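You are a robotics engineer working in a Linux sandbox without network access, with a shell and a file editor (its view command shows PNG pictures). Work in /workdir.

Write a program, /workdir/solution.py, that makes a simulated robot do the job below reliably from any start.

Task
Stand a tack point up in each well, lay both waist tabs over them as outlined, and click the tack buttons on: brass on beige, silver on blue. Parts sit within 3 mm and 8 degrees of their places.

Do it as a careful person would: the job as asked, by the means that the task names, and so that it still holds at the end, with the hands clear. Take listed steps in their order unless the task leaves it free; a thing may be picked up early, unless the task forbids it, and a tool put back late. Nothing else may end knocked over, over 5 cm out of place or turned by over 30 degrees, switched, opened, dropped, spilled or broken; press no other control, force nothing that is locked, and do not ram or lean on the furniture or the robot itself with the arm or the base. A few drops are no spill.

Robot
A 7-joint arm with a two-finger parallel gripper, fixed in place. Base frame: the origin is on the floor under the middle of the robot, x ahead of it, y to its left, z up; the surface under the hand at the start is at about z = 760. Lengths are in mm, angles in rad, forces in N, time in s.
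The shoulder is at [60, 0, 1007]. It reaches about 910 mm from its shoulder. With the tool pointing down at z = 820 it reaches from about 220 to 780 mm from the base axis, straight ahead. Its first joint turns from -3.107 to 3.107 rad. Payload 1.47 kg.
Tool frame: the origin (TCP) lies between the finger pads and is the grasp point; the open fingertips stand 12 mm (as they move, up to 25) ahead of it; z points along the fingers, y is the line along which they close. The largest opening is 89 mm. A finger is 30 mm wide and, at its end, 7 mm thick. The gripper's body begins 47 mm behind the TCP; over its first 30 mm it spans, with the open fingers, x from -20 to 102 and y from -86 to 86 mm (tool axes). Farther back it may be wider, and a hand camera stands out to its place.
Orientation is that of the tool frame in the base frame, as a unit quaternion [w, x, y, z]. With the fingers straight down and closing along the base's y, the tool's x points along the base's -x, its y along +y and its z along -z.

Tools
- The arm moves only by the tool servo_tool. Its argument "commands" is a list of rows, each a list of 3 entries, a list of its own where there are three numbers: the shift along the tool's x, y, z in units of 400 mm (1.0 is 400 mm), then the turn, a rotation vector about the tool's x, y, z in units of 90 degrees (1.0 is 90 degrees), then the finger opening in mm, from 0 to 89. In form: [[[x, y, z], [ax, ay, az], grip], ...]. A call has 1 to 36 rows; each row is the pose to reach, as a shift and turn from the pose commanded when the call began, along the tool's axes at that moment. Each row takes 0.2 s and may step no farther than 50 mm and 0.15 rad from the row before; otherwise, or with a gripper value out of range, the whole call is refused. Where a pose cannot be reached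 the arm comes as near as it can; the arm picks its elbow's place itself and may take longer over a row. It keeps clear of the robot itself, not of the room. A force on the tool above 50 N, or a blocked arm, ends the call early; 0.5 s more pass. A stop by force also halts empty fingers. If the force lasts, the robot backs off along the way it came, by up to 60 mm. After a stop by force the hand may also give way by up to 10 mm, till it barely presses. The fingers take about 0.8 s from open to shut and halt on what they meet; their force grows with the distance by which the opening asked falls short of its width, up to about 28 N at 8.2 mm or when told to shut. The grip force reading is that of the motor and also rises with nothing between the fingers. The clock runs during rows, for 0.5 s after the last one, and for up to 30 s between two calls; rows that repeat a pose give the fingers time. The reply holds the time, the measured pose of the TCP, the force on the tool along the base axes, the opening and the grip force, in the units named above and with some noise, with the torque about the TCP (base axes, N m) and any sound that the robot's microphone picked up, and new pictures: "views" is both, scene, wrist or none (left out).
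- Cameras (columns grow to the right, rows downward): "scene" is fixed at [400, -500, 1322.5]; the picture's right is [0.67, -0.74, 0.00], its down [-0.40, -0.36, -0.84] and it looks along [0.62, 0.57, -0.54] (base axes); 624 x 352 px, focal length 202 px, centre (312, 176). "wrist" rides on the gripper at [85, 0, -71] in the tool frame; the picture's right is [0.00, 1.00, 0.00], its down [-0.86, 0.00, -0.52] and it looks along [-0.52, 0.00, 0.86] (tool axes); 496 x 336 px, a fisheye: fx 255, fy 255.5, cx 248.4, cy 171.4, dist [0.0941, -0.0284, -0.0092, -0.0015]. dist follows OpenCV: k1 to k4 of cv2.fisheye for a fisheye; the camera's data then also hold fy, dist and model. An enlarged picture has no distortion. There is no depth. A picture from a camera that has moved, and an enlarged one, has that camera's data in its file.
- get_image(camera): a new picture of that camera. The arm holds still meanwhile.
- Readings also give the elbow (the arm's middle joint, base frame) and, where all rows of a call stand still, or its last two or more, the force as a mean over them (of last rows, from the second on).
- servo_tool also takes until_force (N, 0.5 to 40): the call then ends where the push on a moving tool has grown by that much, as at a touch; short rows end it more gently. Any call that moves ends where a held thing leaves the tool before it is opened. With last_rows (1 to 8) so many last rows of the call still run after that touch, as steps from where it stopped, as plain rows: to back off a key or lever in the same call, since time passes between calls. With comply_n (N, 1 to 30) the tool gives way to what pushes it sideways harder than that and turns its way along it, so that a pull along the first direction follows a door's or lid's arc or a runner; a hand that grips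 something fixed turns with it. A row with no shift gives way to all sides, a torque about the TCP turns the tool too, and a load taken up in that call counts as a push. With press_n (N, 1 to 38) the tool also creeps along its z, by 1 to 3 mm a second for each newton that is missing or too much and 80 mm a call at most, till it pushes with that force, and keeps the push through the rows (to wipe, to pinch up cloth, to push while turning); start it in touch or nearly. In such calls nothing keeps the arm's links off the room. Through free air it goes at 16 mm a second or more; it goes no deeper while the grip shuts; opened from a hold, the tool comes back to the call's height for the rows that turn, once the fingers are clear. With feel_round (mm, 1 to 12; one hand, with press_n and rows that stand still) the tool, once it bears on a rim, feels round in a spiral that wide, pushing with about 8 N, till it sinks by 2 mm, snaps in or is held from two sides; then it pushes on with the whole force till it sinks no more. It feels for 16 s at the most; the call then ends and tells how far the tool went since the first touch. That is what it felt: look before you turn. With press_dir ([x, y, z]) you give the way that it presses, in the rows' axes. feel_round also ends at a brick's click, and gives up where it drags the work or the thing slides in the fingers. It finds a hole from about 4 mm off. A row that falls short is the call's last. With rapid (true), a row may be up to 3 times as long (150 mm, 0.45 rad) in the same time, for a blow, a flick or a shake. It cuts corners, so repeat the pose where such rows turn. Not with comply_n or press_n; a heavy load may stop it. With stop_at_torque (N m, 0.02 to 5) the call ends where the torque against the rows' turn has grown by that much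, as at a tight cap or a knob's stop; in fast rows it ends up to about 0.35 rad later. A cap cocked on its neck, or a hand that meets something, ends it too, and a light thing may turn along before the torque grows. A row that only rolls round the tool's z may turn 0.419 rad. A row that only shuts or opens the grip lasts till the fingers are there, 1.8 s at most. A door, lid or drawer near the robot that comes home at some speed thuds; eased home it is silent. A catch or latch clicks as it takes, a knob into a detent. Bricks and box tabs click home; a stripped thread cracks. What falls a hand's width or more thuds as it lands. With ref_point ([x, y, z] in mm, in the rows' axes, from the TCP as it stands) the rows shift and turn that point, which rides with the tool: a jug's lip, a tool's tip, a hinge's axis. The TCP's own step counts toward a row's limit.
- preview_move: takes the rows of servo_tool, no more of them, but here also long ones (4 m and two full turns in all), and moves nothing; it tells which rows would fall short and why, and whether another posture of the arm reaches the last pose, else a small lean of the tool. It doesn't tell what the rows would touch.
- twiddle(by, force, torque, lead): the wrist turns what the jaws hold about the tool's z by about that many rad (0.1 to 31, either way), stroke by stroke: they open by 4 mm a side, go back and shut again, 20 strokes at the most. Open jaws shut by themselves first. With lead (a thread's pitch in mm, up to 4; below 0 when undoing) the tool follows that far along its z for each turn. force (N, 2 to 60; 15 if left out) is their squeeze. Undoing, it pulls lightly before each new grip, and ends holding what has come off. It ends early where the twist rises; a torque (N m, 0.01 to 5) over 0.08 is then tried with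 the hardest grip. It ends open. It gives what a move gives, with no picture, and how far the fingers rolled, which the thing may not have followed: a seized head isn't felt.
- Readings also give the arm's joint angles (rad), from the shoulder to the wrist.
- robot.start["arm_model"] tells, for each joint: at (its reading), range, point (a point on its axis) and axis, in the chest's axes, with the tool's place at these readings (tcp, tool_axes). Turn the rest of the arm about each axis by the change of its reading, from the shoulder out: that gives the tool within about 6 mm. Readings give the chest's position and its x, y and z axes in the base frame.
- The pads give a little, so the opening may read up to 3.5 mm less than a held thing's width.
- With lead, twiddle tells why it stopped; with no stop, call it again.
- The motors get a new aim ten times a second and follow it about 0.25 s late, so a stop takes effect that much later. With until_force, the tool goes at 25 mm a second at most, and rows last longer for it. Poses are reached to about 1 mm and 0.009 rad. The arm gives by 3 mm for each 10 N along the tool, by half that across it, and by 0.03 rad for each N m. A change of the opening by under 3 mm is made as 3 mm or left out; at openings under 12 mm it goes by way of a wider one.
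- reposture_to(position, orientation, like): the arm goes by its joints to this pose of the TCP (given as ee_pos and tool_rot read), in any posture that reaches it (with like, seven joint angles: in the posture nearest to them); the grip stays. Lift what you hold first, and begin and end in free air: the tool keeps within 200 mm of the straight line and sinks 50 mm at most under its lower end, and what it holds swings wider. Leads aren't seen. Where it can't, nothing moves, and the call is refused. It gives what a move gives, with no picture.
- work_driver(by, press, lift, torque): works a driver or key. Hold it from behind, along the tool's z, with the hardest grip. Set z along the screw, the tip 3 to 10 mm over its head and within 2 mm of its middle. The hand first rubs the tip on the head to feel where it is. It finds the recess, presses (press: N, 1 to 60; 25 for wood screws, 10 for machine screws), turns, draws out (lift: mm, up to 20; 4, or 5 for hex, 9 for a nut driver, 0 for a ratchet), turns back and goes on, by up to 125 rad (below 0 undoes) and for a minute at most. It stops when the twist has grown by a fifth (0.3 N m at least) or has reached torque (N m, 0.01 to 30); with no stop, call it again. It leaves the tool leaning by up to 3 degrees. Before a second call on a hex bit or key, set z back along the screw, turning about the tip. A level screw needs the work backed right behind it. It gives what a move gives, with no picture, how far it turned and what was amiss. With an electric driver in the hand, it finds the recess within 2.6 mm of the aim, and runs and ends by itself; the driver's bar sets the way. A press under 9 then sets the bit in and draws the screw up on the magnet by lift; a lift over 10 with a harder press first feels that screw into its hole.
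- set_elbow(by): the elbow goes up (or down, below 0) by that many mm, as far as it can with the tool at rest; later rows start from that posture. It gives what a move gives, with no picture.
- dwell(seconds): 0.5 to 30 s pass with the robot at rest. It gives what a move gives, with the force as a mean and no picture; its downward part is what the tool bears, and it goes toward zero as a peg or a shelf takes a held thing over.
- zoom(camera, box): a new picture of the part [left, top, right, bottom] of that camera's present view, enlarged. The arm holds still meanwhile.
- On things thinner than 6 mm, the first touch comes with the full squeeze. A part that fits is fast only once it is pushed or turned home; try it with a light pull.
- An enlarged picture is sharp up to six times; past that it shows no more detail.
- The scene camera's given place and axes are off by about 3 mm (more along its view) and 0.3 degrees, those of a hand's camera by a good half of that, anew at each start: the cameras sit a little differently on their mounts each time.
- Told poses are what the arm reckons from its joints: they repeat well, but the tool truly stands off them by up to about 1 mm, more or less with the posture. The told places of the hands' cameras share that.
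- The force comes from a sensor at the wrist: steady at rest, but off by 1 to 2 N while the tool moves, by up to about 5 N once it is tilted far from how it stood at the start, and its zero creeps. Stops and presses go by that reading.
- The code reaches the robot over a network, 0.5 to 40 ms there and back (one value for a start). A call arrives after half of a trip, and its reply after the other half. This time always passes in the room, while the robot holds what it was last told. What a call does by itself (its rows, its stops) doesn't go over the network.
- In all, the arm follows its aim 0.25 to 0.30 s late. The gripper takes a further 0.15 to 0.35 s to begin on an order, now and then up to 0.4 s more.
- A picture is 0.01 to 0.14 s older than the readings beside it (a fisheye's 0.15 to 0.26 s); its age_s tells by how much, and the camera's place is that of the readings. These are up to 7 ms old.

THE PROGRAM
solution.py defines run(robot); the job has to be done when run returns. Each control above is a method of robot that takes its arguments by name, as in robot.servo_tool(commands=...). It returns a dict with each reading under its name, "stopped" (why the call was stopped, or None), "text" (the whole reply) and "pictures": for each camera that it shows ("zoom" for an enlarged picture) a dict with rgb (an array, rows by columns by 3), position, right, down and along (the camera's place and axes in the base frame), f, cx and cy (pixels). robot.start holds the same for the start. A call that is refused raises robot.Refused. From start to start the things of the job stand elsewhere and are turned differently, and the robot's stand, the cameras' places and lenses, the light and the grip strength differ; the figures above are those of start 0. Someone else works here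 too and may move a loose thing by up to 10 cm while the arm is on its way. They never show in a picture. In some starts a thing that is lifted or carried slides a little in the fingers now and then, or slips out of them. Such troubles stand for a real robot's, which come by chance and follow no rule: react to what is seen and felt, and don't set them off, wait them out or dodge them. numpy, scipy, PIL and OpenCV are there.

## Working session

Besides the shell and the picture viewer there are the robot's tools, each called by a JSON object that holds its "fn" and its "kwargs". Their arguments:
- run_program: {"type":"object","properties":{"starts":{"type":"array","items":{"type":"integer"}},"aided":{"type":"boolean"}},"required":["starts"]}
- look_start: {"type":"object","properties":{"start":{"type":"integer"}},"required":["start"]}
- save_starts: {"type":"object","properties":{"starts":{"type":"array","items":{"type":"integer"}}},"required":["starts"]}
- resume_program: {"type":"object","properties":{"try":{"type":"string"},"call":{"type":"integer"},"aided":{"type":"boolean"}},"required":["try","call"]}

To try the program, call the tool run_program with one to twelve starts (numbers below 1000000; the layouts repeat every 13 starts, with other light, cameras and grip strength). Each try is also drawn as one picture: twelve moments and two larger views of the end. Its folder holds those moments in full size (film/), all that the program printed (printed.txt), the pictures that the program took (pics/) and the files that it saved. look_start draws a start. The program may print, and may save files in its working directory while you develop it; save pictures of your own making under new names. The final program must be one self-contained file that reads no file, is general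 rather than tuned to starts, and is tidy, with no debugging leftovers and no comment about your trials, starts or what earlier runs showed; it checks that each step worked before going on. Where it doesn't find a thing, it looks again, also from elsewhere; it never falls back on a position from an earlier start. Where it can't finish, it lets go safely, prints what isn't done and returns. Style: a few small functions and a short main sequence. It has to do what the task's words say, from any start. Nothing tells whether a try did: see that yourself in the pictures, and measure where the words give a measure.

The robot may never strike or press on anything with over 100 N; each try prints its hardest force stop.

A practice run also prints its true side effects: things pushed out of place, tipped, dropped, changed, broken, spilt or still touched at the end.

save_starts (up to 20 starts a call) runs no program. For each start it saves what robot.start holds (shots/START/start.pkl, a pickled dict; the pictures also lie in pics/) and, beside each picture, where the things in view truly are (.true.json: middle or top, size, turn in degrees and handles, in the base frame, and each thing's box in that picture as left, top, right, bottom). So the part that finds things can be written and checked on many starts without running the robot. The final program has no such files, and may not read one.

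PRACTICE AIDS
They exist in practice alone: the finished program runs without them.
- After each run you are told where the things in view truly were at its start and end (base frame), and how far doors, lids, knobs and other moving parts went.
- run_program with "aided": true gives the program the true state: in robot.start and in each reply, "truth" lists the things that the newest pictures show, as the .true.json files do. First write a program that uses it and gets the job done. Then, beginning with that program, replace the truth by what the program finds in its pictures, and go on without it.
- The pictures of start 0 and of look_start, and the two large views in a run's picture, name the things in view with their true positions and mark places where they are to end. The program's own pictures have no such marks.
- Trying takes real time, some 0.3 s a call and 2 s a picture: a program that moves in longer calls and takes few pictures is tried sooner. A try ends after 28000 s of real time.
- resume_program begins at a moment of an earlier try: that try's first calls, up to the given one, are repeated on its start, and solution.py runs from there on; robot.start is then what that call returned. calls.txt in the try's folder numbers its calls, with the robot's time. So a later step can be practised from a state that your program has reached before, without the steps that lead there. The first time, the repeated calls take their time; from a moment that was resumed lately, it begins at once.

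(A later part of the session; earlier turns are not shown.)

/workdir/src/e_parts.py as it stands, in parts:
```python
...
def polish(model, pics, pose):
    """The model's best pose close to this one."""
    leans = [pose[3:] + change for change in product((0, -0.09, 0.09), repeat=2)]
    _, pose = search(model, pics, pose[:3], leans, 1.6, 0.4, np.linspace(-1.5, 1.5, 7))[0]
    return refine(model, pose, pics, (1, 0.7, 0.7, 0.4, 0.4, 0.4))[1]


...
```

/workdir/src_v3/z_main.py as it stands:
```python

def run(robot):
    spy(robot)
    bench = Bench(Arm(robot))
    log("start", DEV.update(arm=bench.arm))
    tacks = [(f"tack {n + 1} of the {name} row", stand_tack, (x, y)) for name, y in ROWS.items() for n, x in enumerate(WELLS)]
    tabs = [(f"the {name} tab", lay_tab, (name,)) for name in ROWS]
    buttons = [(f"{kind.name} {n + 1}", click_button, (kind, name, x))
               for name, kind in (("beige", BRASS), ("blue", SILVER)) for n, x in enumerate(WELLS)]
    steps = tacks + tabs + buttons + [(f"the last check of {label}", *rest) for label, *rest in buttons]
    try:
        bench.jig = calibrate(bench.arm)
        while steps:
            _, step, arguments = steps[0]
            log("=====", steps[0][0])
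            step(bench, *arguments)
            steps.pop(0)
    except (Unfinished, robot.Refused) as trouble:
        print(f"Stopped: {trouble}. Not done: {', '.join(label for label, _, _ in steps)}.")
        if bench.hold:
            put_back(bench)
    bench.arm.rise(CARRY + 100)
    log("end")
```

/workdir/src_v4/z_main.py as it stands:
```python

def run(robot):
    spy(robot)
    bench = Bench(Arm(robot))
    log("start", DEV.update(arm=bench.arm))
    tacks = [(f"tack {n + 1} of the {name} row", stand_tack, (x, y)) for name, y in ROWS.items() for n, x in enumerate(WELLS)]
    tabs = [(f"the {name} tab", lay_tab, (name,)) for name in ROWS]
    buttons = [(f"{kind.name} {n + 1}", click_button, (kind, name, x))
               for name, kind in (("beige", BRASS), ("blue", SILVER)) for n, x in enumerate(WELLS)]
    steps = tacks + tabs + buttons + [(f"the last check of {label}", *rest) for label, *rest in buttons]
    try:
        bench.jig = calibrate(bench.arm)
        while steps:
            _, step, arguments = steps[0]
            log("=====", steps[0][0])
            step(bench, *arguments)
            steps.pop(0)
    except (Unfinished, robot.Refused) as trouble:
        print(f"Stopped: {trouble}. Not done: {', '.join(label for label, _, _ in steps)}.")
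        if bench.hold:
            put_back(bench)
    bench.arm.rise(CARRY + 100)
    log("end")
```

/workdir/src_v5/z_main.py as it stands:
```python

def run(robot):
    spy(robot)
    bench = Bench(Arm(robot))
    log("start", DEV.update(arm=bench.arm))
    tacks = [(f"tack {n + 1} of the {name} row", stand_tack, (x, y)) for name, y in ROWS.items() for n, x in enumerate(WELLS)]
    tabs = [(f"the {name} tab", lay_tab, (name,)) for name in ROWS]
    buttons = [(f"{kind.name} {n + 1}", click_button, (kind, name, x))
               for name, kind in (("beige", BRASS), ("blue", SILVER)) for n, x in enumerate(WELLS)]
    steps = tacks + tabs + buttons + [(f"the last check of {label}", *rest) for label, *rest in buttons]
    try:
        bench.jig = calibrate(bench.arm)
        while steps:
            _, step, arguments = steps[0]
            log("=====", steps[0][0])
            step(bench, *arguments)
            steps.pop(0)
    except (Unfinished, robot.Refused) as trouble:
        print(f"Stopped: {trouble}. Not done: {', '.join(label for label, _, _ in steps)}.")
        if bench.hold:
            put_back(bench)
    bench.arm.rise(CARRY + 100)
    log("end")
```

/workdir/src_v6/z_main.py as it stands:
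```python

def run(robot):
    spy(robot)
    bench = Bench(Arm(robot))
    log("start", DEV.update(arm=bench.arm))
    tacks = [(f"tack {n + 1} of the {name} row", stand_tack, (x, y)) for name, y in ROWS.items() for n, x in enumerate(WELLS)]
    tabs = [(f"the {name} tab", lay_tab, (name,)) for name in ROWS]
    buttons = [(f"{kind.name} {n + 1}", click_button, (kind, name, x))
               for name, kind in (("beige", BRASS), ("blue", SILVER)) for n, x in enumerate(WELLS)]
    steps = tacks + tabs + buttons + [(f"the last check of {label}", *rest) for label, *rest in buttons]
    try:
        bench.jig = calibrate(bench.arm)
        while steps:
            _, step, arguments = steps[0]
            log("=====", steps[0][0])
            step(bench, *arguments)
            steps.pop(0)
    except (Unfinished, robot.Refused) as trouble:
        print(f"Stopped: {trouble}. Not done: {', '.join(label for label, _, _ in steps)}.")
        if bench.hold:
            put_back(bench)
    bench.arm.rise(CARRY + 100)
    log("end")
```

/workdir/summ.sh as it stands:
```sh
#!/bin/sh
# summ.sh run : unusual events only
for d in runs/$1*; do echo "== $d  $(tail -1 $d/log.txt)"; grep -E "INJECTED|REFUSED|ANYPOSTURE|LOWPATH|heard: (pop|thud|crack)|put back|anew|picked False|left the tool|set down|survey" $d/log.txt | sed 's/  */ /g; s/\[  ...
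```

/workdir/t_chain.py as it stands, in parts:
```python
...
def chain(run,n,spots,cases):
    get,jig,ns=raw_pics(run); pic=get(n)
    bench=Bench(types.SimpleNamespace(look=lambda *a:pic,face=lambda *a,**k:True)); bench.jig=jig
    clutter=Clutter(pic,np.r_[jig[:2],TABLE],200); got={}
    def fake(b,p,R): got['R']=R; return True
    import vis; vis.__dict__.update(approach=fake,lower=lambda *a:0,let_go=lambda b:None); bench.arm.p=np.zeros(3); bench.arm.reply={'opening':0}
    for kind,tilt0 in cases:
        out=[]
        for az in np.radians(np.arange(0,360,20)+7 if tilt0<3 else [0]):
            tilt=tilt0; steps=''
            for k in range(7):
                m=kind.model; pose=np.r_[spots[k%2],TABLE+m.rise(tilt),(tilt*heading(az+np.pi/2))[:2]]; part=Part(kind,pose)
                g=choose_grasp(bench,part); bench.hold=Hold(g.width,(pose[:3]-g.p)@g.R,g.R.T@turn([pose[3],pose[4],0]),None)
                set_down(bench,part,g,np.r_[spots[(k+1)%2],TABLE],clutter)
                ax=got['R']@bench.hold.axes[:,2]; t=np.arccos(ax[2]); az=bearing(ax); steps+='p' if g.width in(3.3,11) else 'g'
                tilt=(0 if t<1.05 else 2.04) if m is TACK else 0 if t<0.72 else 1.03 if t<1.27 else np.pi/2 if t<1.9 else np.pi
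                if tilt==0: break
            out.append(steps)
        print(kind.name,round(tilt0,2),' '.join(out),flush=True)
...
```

```bash
cd /workdir && sed -e "s/steps+='p' if g.width in(3.3,11) else 'g'/steps+='(t%.0f w%.0f pitch%.2f yz%.2f rel%.2f left%.2f ->az%.0f)'%(np.degrees(tilt),g.width,np.arctan2(g.R[2,0],-g.R[2,2]),g.R[2,1],g.release,g.left,np.degrees(wrap(az-bearing(SHOULDER[:2]-spots[(k+1)%2]))))/" -e "s/out.append(steps)/out.append('\\\\n'+steps if k>1 else '')/" t_chain.py > t_chain2.py && python3 t_chain2.py 2>/dev/null | cut -c1-330
```

```text
tack 2.04                  
silver button 1.57             
(t90 w19 pitch0.35 yz-0.00 rel-0.21 left1.01 ->az97)(t59 w19 pitch0.02 yz0.00 rel1.05 left0.00 ->az60)(t180 w19 pitch1.13 yz0.00 rel-0.21 left1.80 ->az97)(t90 w19 pitch-0.17 yz0.00 rel1.19 left0.21 ->az-30)     
silver button 1.03   
(t59 w19 pitch0.02 yz0.00 rel1.05 left0.00 ->az-173)(t180 w19 pitch-0.09 yz0.00 rel1.19 left1.86 ->az-110)(t90 w19 pitch0.00 yz0.00 rel1.19 left0.38 ->az-83)  
(t59 w19 pitch0.02 yz0.00 rel1.05 left0.00 ->az-173)(t180 w19 pitch-0.09 yz-0.00 rel1.19 left1.86 ->az-110)(t90 w19 pitch0.00 yz0.00 rel1.19 left0.38 ->az-83) 
(t59 w19 pitch0.02 yz0.00 rel1.05 left0.00 ->az-173)(t180 w19 pitch-0.09 yz-0.00 rel1.19 left1.86 ->az-110)(t90 w19 pitch0.00 yz0.00 rel1.19 left0.38 ->az-83)         
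(t59 w19 pitch-0.16 yz0.00 rel0.87 left0.00 ->az147)(t180 w19 pitch-0.09 yz0.00 rel1.19 left1.86 ->az-110)(t90 w19 pitch0.00 yz0.00 rel1.19 left0.38 ->az-83) 
(t59 w19 pitch0.02 yz0.00 rel1.05 left0.00 ->az137)(t180 w19 pitch-0.09 yz0.00 rel1.19 left1.86 ->az-110)(t90 w19 pitch0.00 yz0.00 rel1.19 left0.38 ->az-83)  
silver button 3.14 
tack 2.04                  
silver button 1.57       
(t90 w19 pitch0.17 yz-0.00 rel-0.21 left1.19 ->az156)(t59 w19 pitch0.02 yz0.00 rel1.05 left0.00 ->az125)(t180 w19 pitch1.05 yz0.00 rel-0.21 left1.88 ->az-84)(t90 w19 pitch-0.09 yz0.00 rel1.19 left0.29 ->az-85)      
(t90 w19 pitch0.35 yz-0.00 rel-0.21 left1.01 ->az156)(t59 w19 pitch0.02 yz0.00 rel1.05 left0.00 ->az125)(t180 w19 pitch1.05 yz0.00 rel-0.21 left1.88 ->az-84)(t90 w19 pitch-0.09 yz0.00 rel1.19 left0.29 ->az-85) 
(t90 w19 pitch0.52 yz-0.00 rel-0.21 left0.84 ->az156)(t59 w19 pitch0.02 yz0.00 rel1.05 left0.00 ->az125)(t180 w19 pitch1.05 yz0.00 rel-0.21 left1.88 ->az-84)(t90 w19 pitch-0.09 yz0.00 rel1.19 left0.29 ->az-85)    
silver button 1.03   
(t59 w19 pitch0.02 yz0.00 rel1.05 left0.00 ->az-114)(t180 w19 pitch1.13 yz0.00 rel-0.21 left1.80 ->az-155)(t90 w19 pitch-0.00 yz0.00 rel1.19 left0.38 ->az-34)  
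(t59 w19 pitch0.02 yz0.00 rel1.05 left0.00 ->az-114)(t180 w19 pitch1.13 yz0.00 rel-0.21 left1.80 ->az-155)(t90 w19 pitch-0.00 yz0.00 rel1.19 left0.38 ->az-34)          
(t59 w19 pitch0.02 yz0.00 rel1.05 left0.00 ->az66)(t180 w19 pitch1.13 yz-0.00 rel-0.21 left1.80 ->az-155)(t90 w19 pitch0.00 yz0.00 rel1.19 left0.38 ->az-34) 
(t59 w19 pitch0.02 yz0.00 rel1.05 left0.00 ->az66)(t180 w19 pitch1.13 yz-0.00 rel-0.21 left1.80 ->az-155)(t90 w19 pitch0.00 yz0.00 rel1.19 left0.38 ->az-34)  
silver button 3.14 
```

```bash
cd /workdir && ./build.sh dev
tail -32 src/z_main.py | head -5
```

```text
1498 solution.py


# ---------------------------------------------------------------- the job

def job_steps():
```

{"fn": "run_program", "kwargs": {"starts": [107,109,120,122]}}

```text
start 107: the program ran to its end; ended at 2053 s after 1185 calls; force stops 0; side effects: none; picture: runs/058_start107/film.png
truly, at the start (base frame, mm): button jig middle [407.0, 404.0, 766.0], turned -50.0 degrees; beige waist tab middle [291.0, 479.0, 774.0], turned 46.0 degrees; copper tack middle [571.0, 164.0, 767.0], turned -116.0 degrees; copper tack middle [529.0, 341.0, 773.0], turned -11.0 degrees; blue waist tab middle [239.0, 528.0, 774.0], turned 46.0 degrees; copper tack middle [670.0, 286.0, 767.0], turned -35.0 degrees; copper tack middle [329.0, 287.0, 767.0], turned -29.0 degrees; copper tack middle [657.0, 342.0, 770.0], turned -170.0 degrees; brass tack button middle [572.0, 381.0, 765.0], turned -117.0 degrees; brass tack button middle [619.0, 329.0, 765.0], turned -166.0 degrees; brass tack button middle [380.0, 242.0, 765.0], turned -111.0 degrees; silver tack button middle [620.0, 222.0, 765.0], turned 126.0 degrees; silver tack button middle [412.0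, 172.0, 765.0], turned -134.0 degrees; silver tack button middle [533.0, 419.0, 765.0], turned 124.0 degrees; green button board middle [520.0, 259.0, 763.0], turned -45.0 degrees; pencil middle [649.0, 366.0, 764.0], turned -51.0 degrees
truly, at the end (base frame, mm): button jig middle [407.0, 404.0, 766.0], turned -50.0 degrees; beige waist tab middle [381.0, 380.0, 775.0], turned -49.0 degrees; blue waist tab middle [433.0, 423.0, 775.0], turned -50.0 degrees; brass tack button middle [373.0, 391.0, 783.0], turned -178.0 degrees; brass tack button middle [347.0, 421.0, 783.0], turned 53.0 degrees; brass tack button middle [408.0, 350.0, 783.0], turned -80.0 degrees; silver tack button middle [399.0, 465.0, 783.0], turned 26.0 degrees; silver tack button middle [425.0, 434.0, 783.0], turned -169.0 degrees; silver tack button middle [460.0, 394.0, 783.0], turned -162.0 degrees; green button board middle [520.0, 259.0, 763.0], turned -45.0 degrees; denim patch middle [456.0, 552.0, 763.0], its own corners [[403.0, 537.0, 761.0], [467.0, 508.0, 761.0], [507.0, 566.0, 761.0], [445.0, 595.0, 761.0]], 100% lying open; twill facing strip middle [562.0, 530.0, 763.0], its own corners [[463.0, 488.0, 761.0], [502.0, 446.0, 761.0], [656.0, 575.0, 766.0], [619.0, 616.0, 761.0]], 100% lying open; pencil middle [649.0, 366.0, 764.0], turned -51.0 degrees; tab rest middle [263.0, 501.0, 766.0], turned -44.0 degrees; empty bobbin middle [514.0, 634.0, 770.0], turned -45.0 degrees; black bobbin middle [549.0, 625.0, 770.0], turned -45.0 degrees
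truly, parts that move: spares drawer slides from 0 (shut) to 110 (open) mm: 0 at the start, 0 to 0 on the way, 0 at the end; sliders drawer slides from 0 (shut) to 110 (open) mm: 0 at the start, 0 to 0 on the way, 0 at the end; pins drawer slides from 0 (shut) to 110 (open) mm: 0 at the start, 0 to 0 on the way, 0 at the end

start 109: the program ran to its end; ended at 1651 s after 991 calls; force stops 0; side effects: none; picture: runs/058_start109/film.png
truly, at the start (base frame, mm): button jig middle [439.0, 439.0, 766.0], turned -45.0 degrees; beige waist tab middle [303.0, 519.0, 774.0], turned 45.0 degrees; blue waist tab middle [252.0, 570.0, 774.0], turned 45.0 degrees; copper tack middle [379.0, 367.0, 767.0], turned -102.0 degrees; brass tack button middle [316.0, 402.0, 765.0], turned 104.0 degrees; brass tack button middle [395.0, 277.0, 765.0], turned 16.0 degrees; brass tack button middle [465.0, 191.0, 765.0], turned 103.0 degrees; silver tack button middle [632.0, 223.0, 765.0], turned -164.0 degrees; silver tack button middle [654.0, 424.0, 769.0], turned -51.0 degrees; silver tack button middle [579.0, 445.0, 765.0], turned -58.0 degrees; green button board middle [556.0, 294.0, 763.0], turned -45.0 degrees
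truly, at the end (base frame, mm): button jig middle [439.0, 439.0, 766.0], turned -45.0 degrees; beige waist tab middle [415.0, 414.0, 775.0], turned -45.0 degrees; blue waist tab middle [464.0, 461.0, 775.0], turned -45.0 degrees; brass tack button middle [444.0, 385.0, 783.0], turned 48.0 degrees; brass tack button middle [378.0, 452.0, 783.0], turned 21.0 degrees; brass tack button middle [406.0, 423.0, 783.0], turned 69.0 degrees; silver tack button middle [427.0, 499.0, 783.0], turned 112.0 degrees; silver tack button middle [493.0, 433.0, 783.0], turned 117.0 degrees; silver tack button middle [455.0, 471.0, 783.0], turned -143.0 degrees; denim patch middle [492.0, 587.0, 763.0], its own corners [[439.0, 572.0, 761.0], [503.0, 544.0, 761.0], [542.0, 601.0, 761.0], [480.0, 630.0, 761.0]], 100% lying open; green button board middle [556.0, 294.0, 763.0], turned -45.0 degrees; twill facing strip middle [598.0, 565.0, 763.0], its own corners [[499.0, 523.0, 761.0], [537.0, 481.0, 761.0], [692.0, 610.0, 766.0], [654.0, 652.0, 761.0]], 100% lying open; pencil middle [686.0, 403.0, 764.0], turned -51.0 degrees; empty bobbin middle [549.0, 670.0, 770.0], turned -45.0 degrees; black bobbin middle [585.0, 660.0, 770.0], turned -45.0 degrees; bobbin dish middle [566.0, 665.0, 769.0], turned -45.0 degrees
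truly, parts that move: spares drawer slides from 0 (shut) to 110 (open) mm: 0 at the start, 0 to 0 on the way, 0 at the end; sliders drawer slides from 0 (shut) to 110 (open) mm: 0 at the start, 0 to 0 on the way, 0 at the end

start 120: the program ran to its end; ended at 1882 s after 1098 calls; force stops 0; side effects: none; picture: runs/058_start120/film.png
truly, at the start (base frame, mm): button jig middle [407.0, 404.0, 766.0], turned -50.0 degrees; beige waist tab middle [291.0, 479.0, 774.0], turned 46.0 degrees; copper tack middle [683.0, 299.0, 764.0], turned -15.0 degrees; copper tack middle [571.0, 164.0, 767.0], turned -116.0 degrees; copper tack middle [529.0, 341.0, 773.0], turned -11.0 degrees; blue waist tab middle [239.0, 528.0, 774.0], turned 46.0 degrees; copper tack middle [670.0, 286.0, 767.0], turned -35.0 degrees; copper tack middle [329.0, 287.0, 767.0], turned -29.0 degrees; copper tack middle [657.0, 342.0, 770.0], turned -170.0 degrees; brass tack button middle [572.0, 381.0, 765.0], turned -117.0 degrees; brass tack button middle [619.0, 329.0, 765.0], turned -166.0 degrees; brass tack button middle [380.0, 242.0, 765.0], turned -111.0 degrees; silver tack button middle [620.0, 222.0, 765.0], turned 126.0 degrees; silver tack button middle [412.0, 172.0, 765.0], turned -134.0 degrees; silver tack button middle [533.0, 419.0, 765.0], turned 124.0 degrees; mending basket middle [902.0, -3.0, 1015.0], turned -45.0 degrees
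truly, at the end (base frame, mm): button jig middle [407.0, 404.0, 766.0], turned -50.0 degrees; beige waist tab middle [381.0, 379.0, 775.0], turned -50.0 degrees; blue waist tab middle [434.0, 423.0, 775.0], turned -50.0 degrees; brass tack button middle [373.0, 391.0, 783.0], turned -177.0 degrees; brass tack button middle [347.0, 421.0, 783.0], turned 52.0 degrees; brass tack button middle [408.0, 350.0, 783.0], turned -92.0 degrees; silver tack button middle [399.0, 465.0, 783.0], turned 26.0 degrees; silver tack button middle [425.0, 434.0, 783.0], turned 177.0 degrees; silver tack button middle [460.0, 393.0, 783.0], turned -169.0 degrees; green button board middle [520.0, 259.0, 763.0], turned -45.0 degrees; denim patch middle [456.0, 552.0, 763.0], its own corners [[403.0, 537.0, 761.0], [467.0, 508.0, 761.0], [507.0, 566.0, 761.0], [445.0, 595.0, 761.0]], 100% lying open; twill facing strip middle [562.0, 530.0, 763.0], its own corners [[463.0, 488.0, 761.0], [502.0, 446.0, 761.0], [656.0, 575.0, 766.0], [619.0, 616.0, 761.0]], 100% lying open; pencil middle [649.0, 367.0, 764.0], turned -51.0 degrees; tab rest middle [263.0, 501.0, 766.0], turned -43.0 degrees; empty bobbin middle [514.0, 634.0, 770.0], turned -45.0 degrees; black bobbin middle [549.0, 625.0, 770.0], turned -45.0 degrees
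truly, parts that move: spares drawer slides from 0 (shut) to 110 (open) mm: 0 at the start, 0 to 0 on the way, 0 at the end; sliders drawer slides from 0 (shut) to 110 (open) mm: 0 at the start, 0 to 0 on the way, 0 at the end

start 122: the program ran to its end; ended at 1357 s after 842 calls; force stops 0; side effects: none; picture: runs/058_start122/film.png
truly, at the start (base frame, mm): button jig middle [439.0, 439.0, 766.0], turned -45.0 degrees; beige waist tab middle [303.0, 519.0, 774.0], turned 45.0 degrees; copper tack middle [548.0, 275.0, 773.0], turned -127.0 degrees; blue waist tab middle [252.0, 570.0, 774.0], turned 45.0 degrees; copper tack middle [379.0, 367.0, 767.0], turned -102.0 degrees; copper tack middle [547.0, 469.0, 767.0], turned -132.0 degrees; brass tack button middle [316.0, 402.0, 765.0], turned 104.0 degrees; brass tack button middle [395.0, 277.0, 765.0], turned 16.0 degrees; brass tack button middle [465.0, 191.0, 765.0], turned 103.0 degrees; silver tack button middle [632.0, 223.0, 765.0], turned -164.0 degrees; silver tack button middle [654.0, 424.0, 769.0], turned -51.0 degrees; silver tack button middle [579.0, 445.0, 765.0], turned -58.0 degrees; green button board middle [556.0, 294.0, 763.0], turned -45.0 degrees; tab rest middle [275.0, 542.0, 766.0], turned -45.0 degrees; denim patch middle [492.0, 587.0, 763.0], its own corners [[439.0, 572.0, 761.0], [503.0, 544.0, 761.0], [542.0, 601.0, 761.0], [480.0, 630.0, 761.0]], 100% lying open; pencil middle [686.0, 403.0, 764.0], turned -51.0 degrees
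truly, at the end (base frame, mm): button jig middle [439.0, 439.0, 766.0], turned -45.0 degrees; beige waist tab middle [415.0, 413.0, 775.0], turned -45.0 degrees; blue waist tab middle [463.0, 461.0, 775.0], turned -45.0 degrees; brass tack button middle [444.0, 385.0, 783.0], turned 47.0 degrees; brass tack button middle [378.0, 452.0, 783.0], turned 19.0 degrees; brass tack button middle [406.0, 423.0, 783.0], turned 68.0 degrees; silver tack button middle [454.0, 472.0, 783.0], turned 101.0 degrees; silver tack button middle [493.0, 433.0, 783.0], turned 61.0 degrees; silver tack button middle [426.0, 500.0, 783.0], turned -143.0 degrees; green button board middle [556.0, 294.0, 763.0], turned -45.0 degrees; denim patch middle [492.0, 587.0, 763.0], its own corners [[439.0, 572.0, 761.0], [503.0, 544.0, 761.0], [542.0, 601.0, 761.0], [480.0, 630.0, 761.0]], 100% lying open; twill facing strip middle [598.0, 565.0, 763.0], its own corners [[499.0, 523.0, 761.0], [537.0, 481.0, 761.0], [692.0, 610.0, 766.0], [654.0, 652.0, 761.0]], 100% lying open; pencil middle [686.0, 403.0, 764.0], turned -51.0 degrees; empty bobbin middle [549.0, 670.0, 770.0], turned -45.0 degrees; black bobbin middle [585.0, 660.0, 770.0], turned -45.0 degrees; bobbin dish middle [566.0, 665.0, 769.0], turned -45.0 degrees
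truly, parts that move: spares drawer slides from 0 (shut) to 110 (open) mm: 0 at the start, 0 to 0 on the way, 0 at the end
```

```bash
cd /workdir && ls && ./summ.sh 058 2>&1 | tail -60
```

```text
__pycache__
aims.py
ba.py
base.py
build.sh
cal.pkl
check.py
det.pkl
dev.py
exp1.py
exp10.py
exp11.py
exp12.py
exp13.py
exp14.py
exp15.py
exp16.py
exp17.py
exp18.py
exp19.py
exp2.py
exp20.py
exp21.py
exp22.py
exp23.py
exp24.py
exp25.py
exp26.py
exp3.py
exp4.py
exp5.py
exp6.py
exp7.py
exp8.py
exp9.py
expR.py
expS.py
gold.pkl
gset.pkl
id.pkl
mont.py
pics
picsat.py
runs
seq.py
sheet.py
shots
show.sh
show_truth.py
solution.py
src
src_v1
src_v2
src_v3
src_v4
src_v5
src_v6
src_v7
start0
stats.py
summ.sh
t_109.py
t_a.py
t_cal.py
t_chain.py
t_chain2.py
t_clut.py
t_cov.py
t_det.py
t_det2.py
t_det3.py
t_geo.py
t_gs.py
t_gset.py
t_h.py
t_hand.py
t_id.py
t_id2.py
t_k.py
t_laid.py
t_laid2.py
t_lay.py
t_lv.py
t_m.py
t_off.py
t_pen.py
t_pen2.py
t_pen3.py
t_pen4.py
t_pin.py
t_plan.py
t_prof.py
t_reach.py
t_s37.py
t_seat.py
t_sh.py
t_sh2.py
t_sh3.py
t_sh4.py
t_shift.py
t_st.py
t_stay.py
t_sv2.py
t_sv3.py
t_sv4.py
t_sv5.py
t_sv6.py
t_sv7.py
t_sv8.py
t_tab.py
t_tab2.py
t_th.py
t_th2.py
t_trip.py
t_well.py
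thand.pkl
trip.log
trip.pkl
v
vis.py
xcommon.py
== runs/058_start107  1185 2053 end
   picked:  254
   survey:  69 420 539
   slip:  253
   set:  189 679 1112
== runs/058_start109   991 1651 end
   picked:  88
   survey:  69 450
   set:  328 918
== runs/058_start120  1096 1882 end
   picked:  250
   survey:  69 380 502
   REFUSED:  557 557
   ANYPOSTURE:  558
   set:  228 572 1021
== runs/058_start122   842 1357 end
   survey:  69
   set:  190 769
```

```bash
cd /workdir && cat build.sh && wc -l src/*
```

```text
#!/bin/sh
# build.sh dev [exp.py] -> solution.py with logging (exp.py replaces run);  build.sh -> final, log lines stripped
cd /workdir
if [ "$1" = dev ]; then shift; cat src/*.py xcommon.py "$@" > solution.py
else cat src/*.py | grep -v -E '^\s*(log\(|spy\(robot\))' > solution.py; fi
python3 -m py_compile solution.py && wc -l solution.py
   25 src/a_head.py
   46 src/b_geom.py
   88 src/c_models.py
  133 src/d_fit.py
  111 src/e_parts.py
  139 src/f_arm.py
   68 src/g_jig.py
  183 src/h_bench.py
  162 src/i_plan.py
  161 src/j_handle.py
  297 src/k_steps.py
   31 src/z_main.py
 1444 total
```

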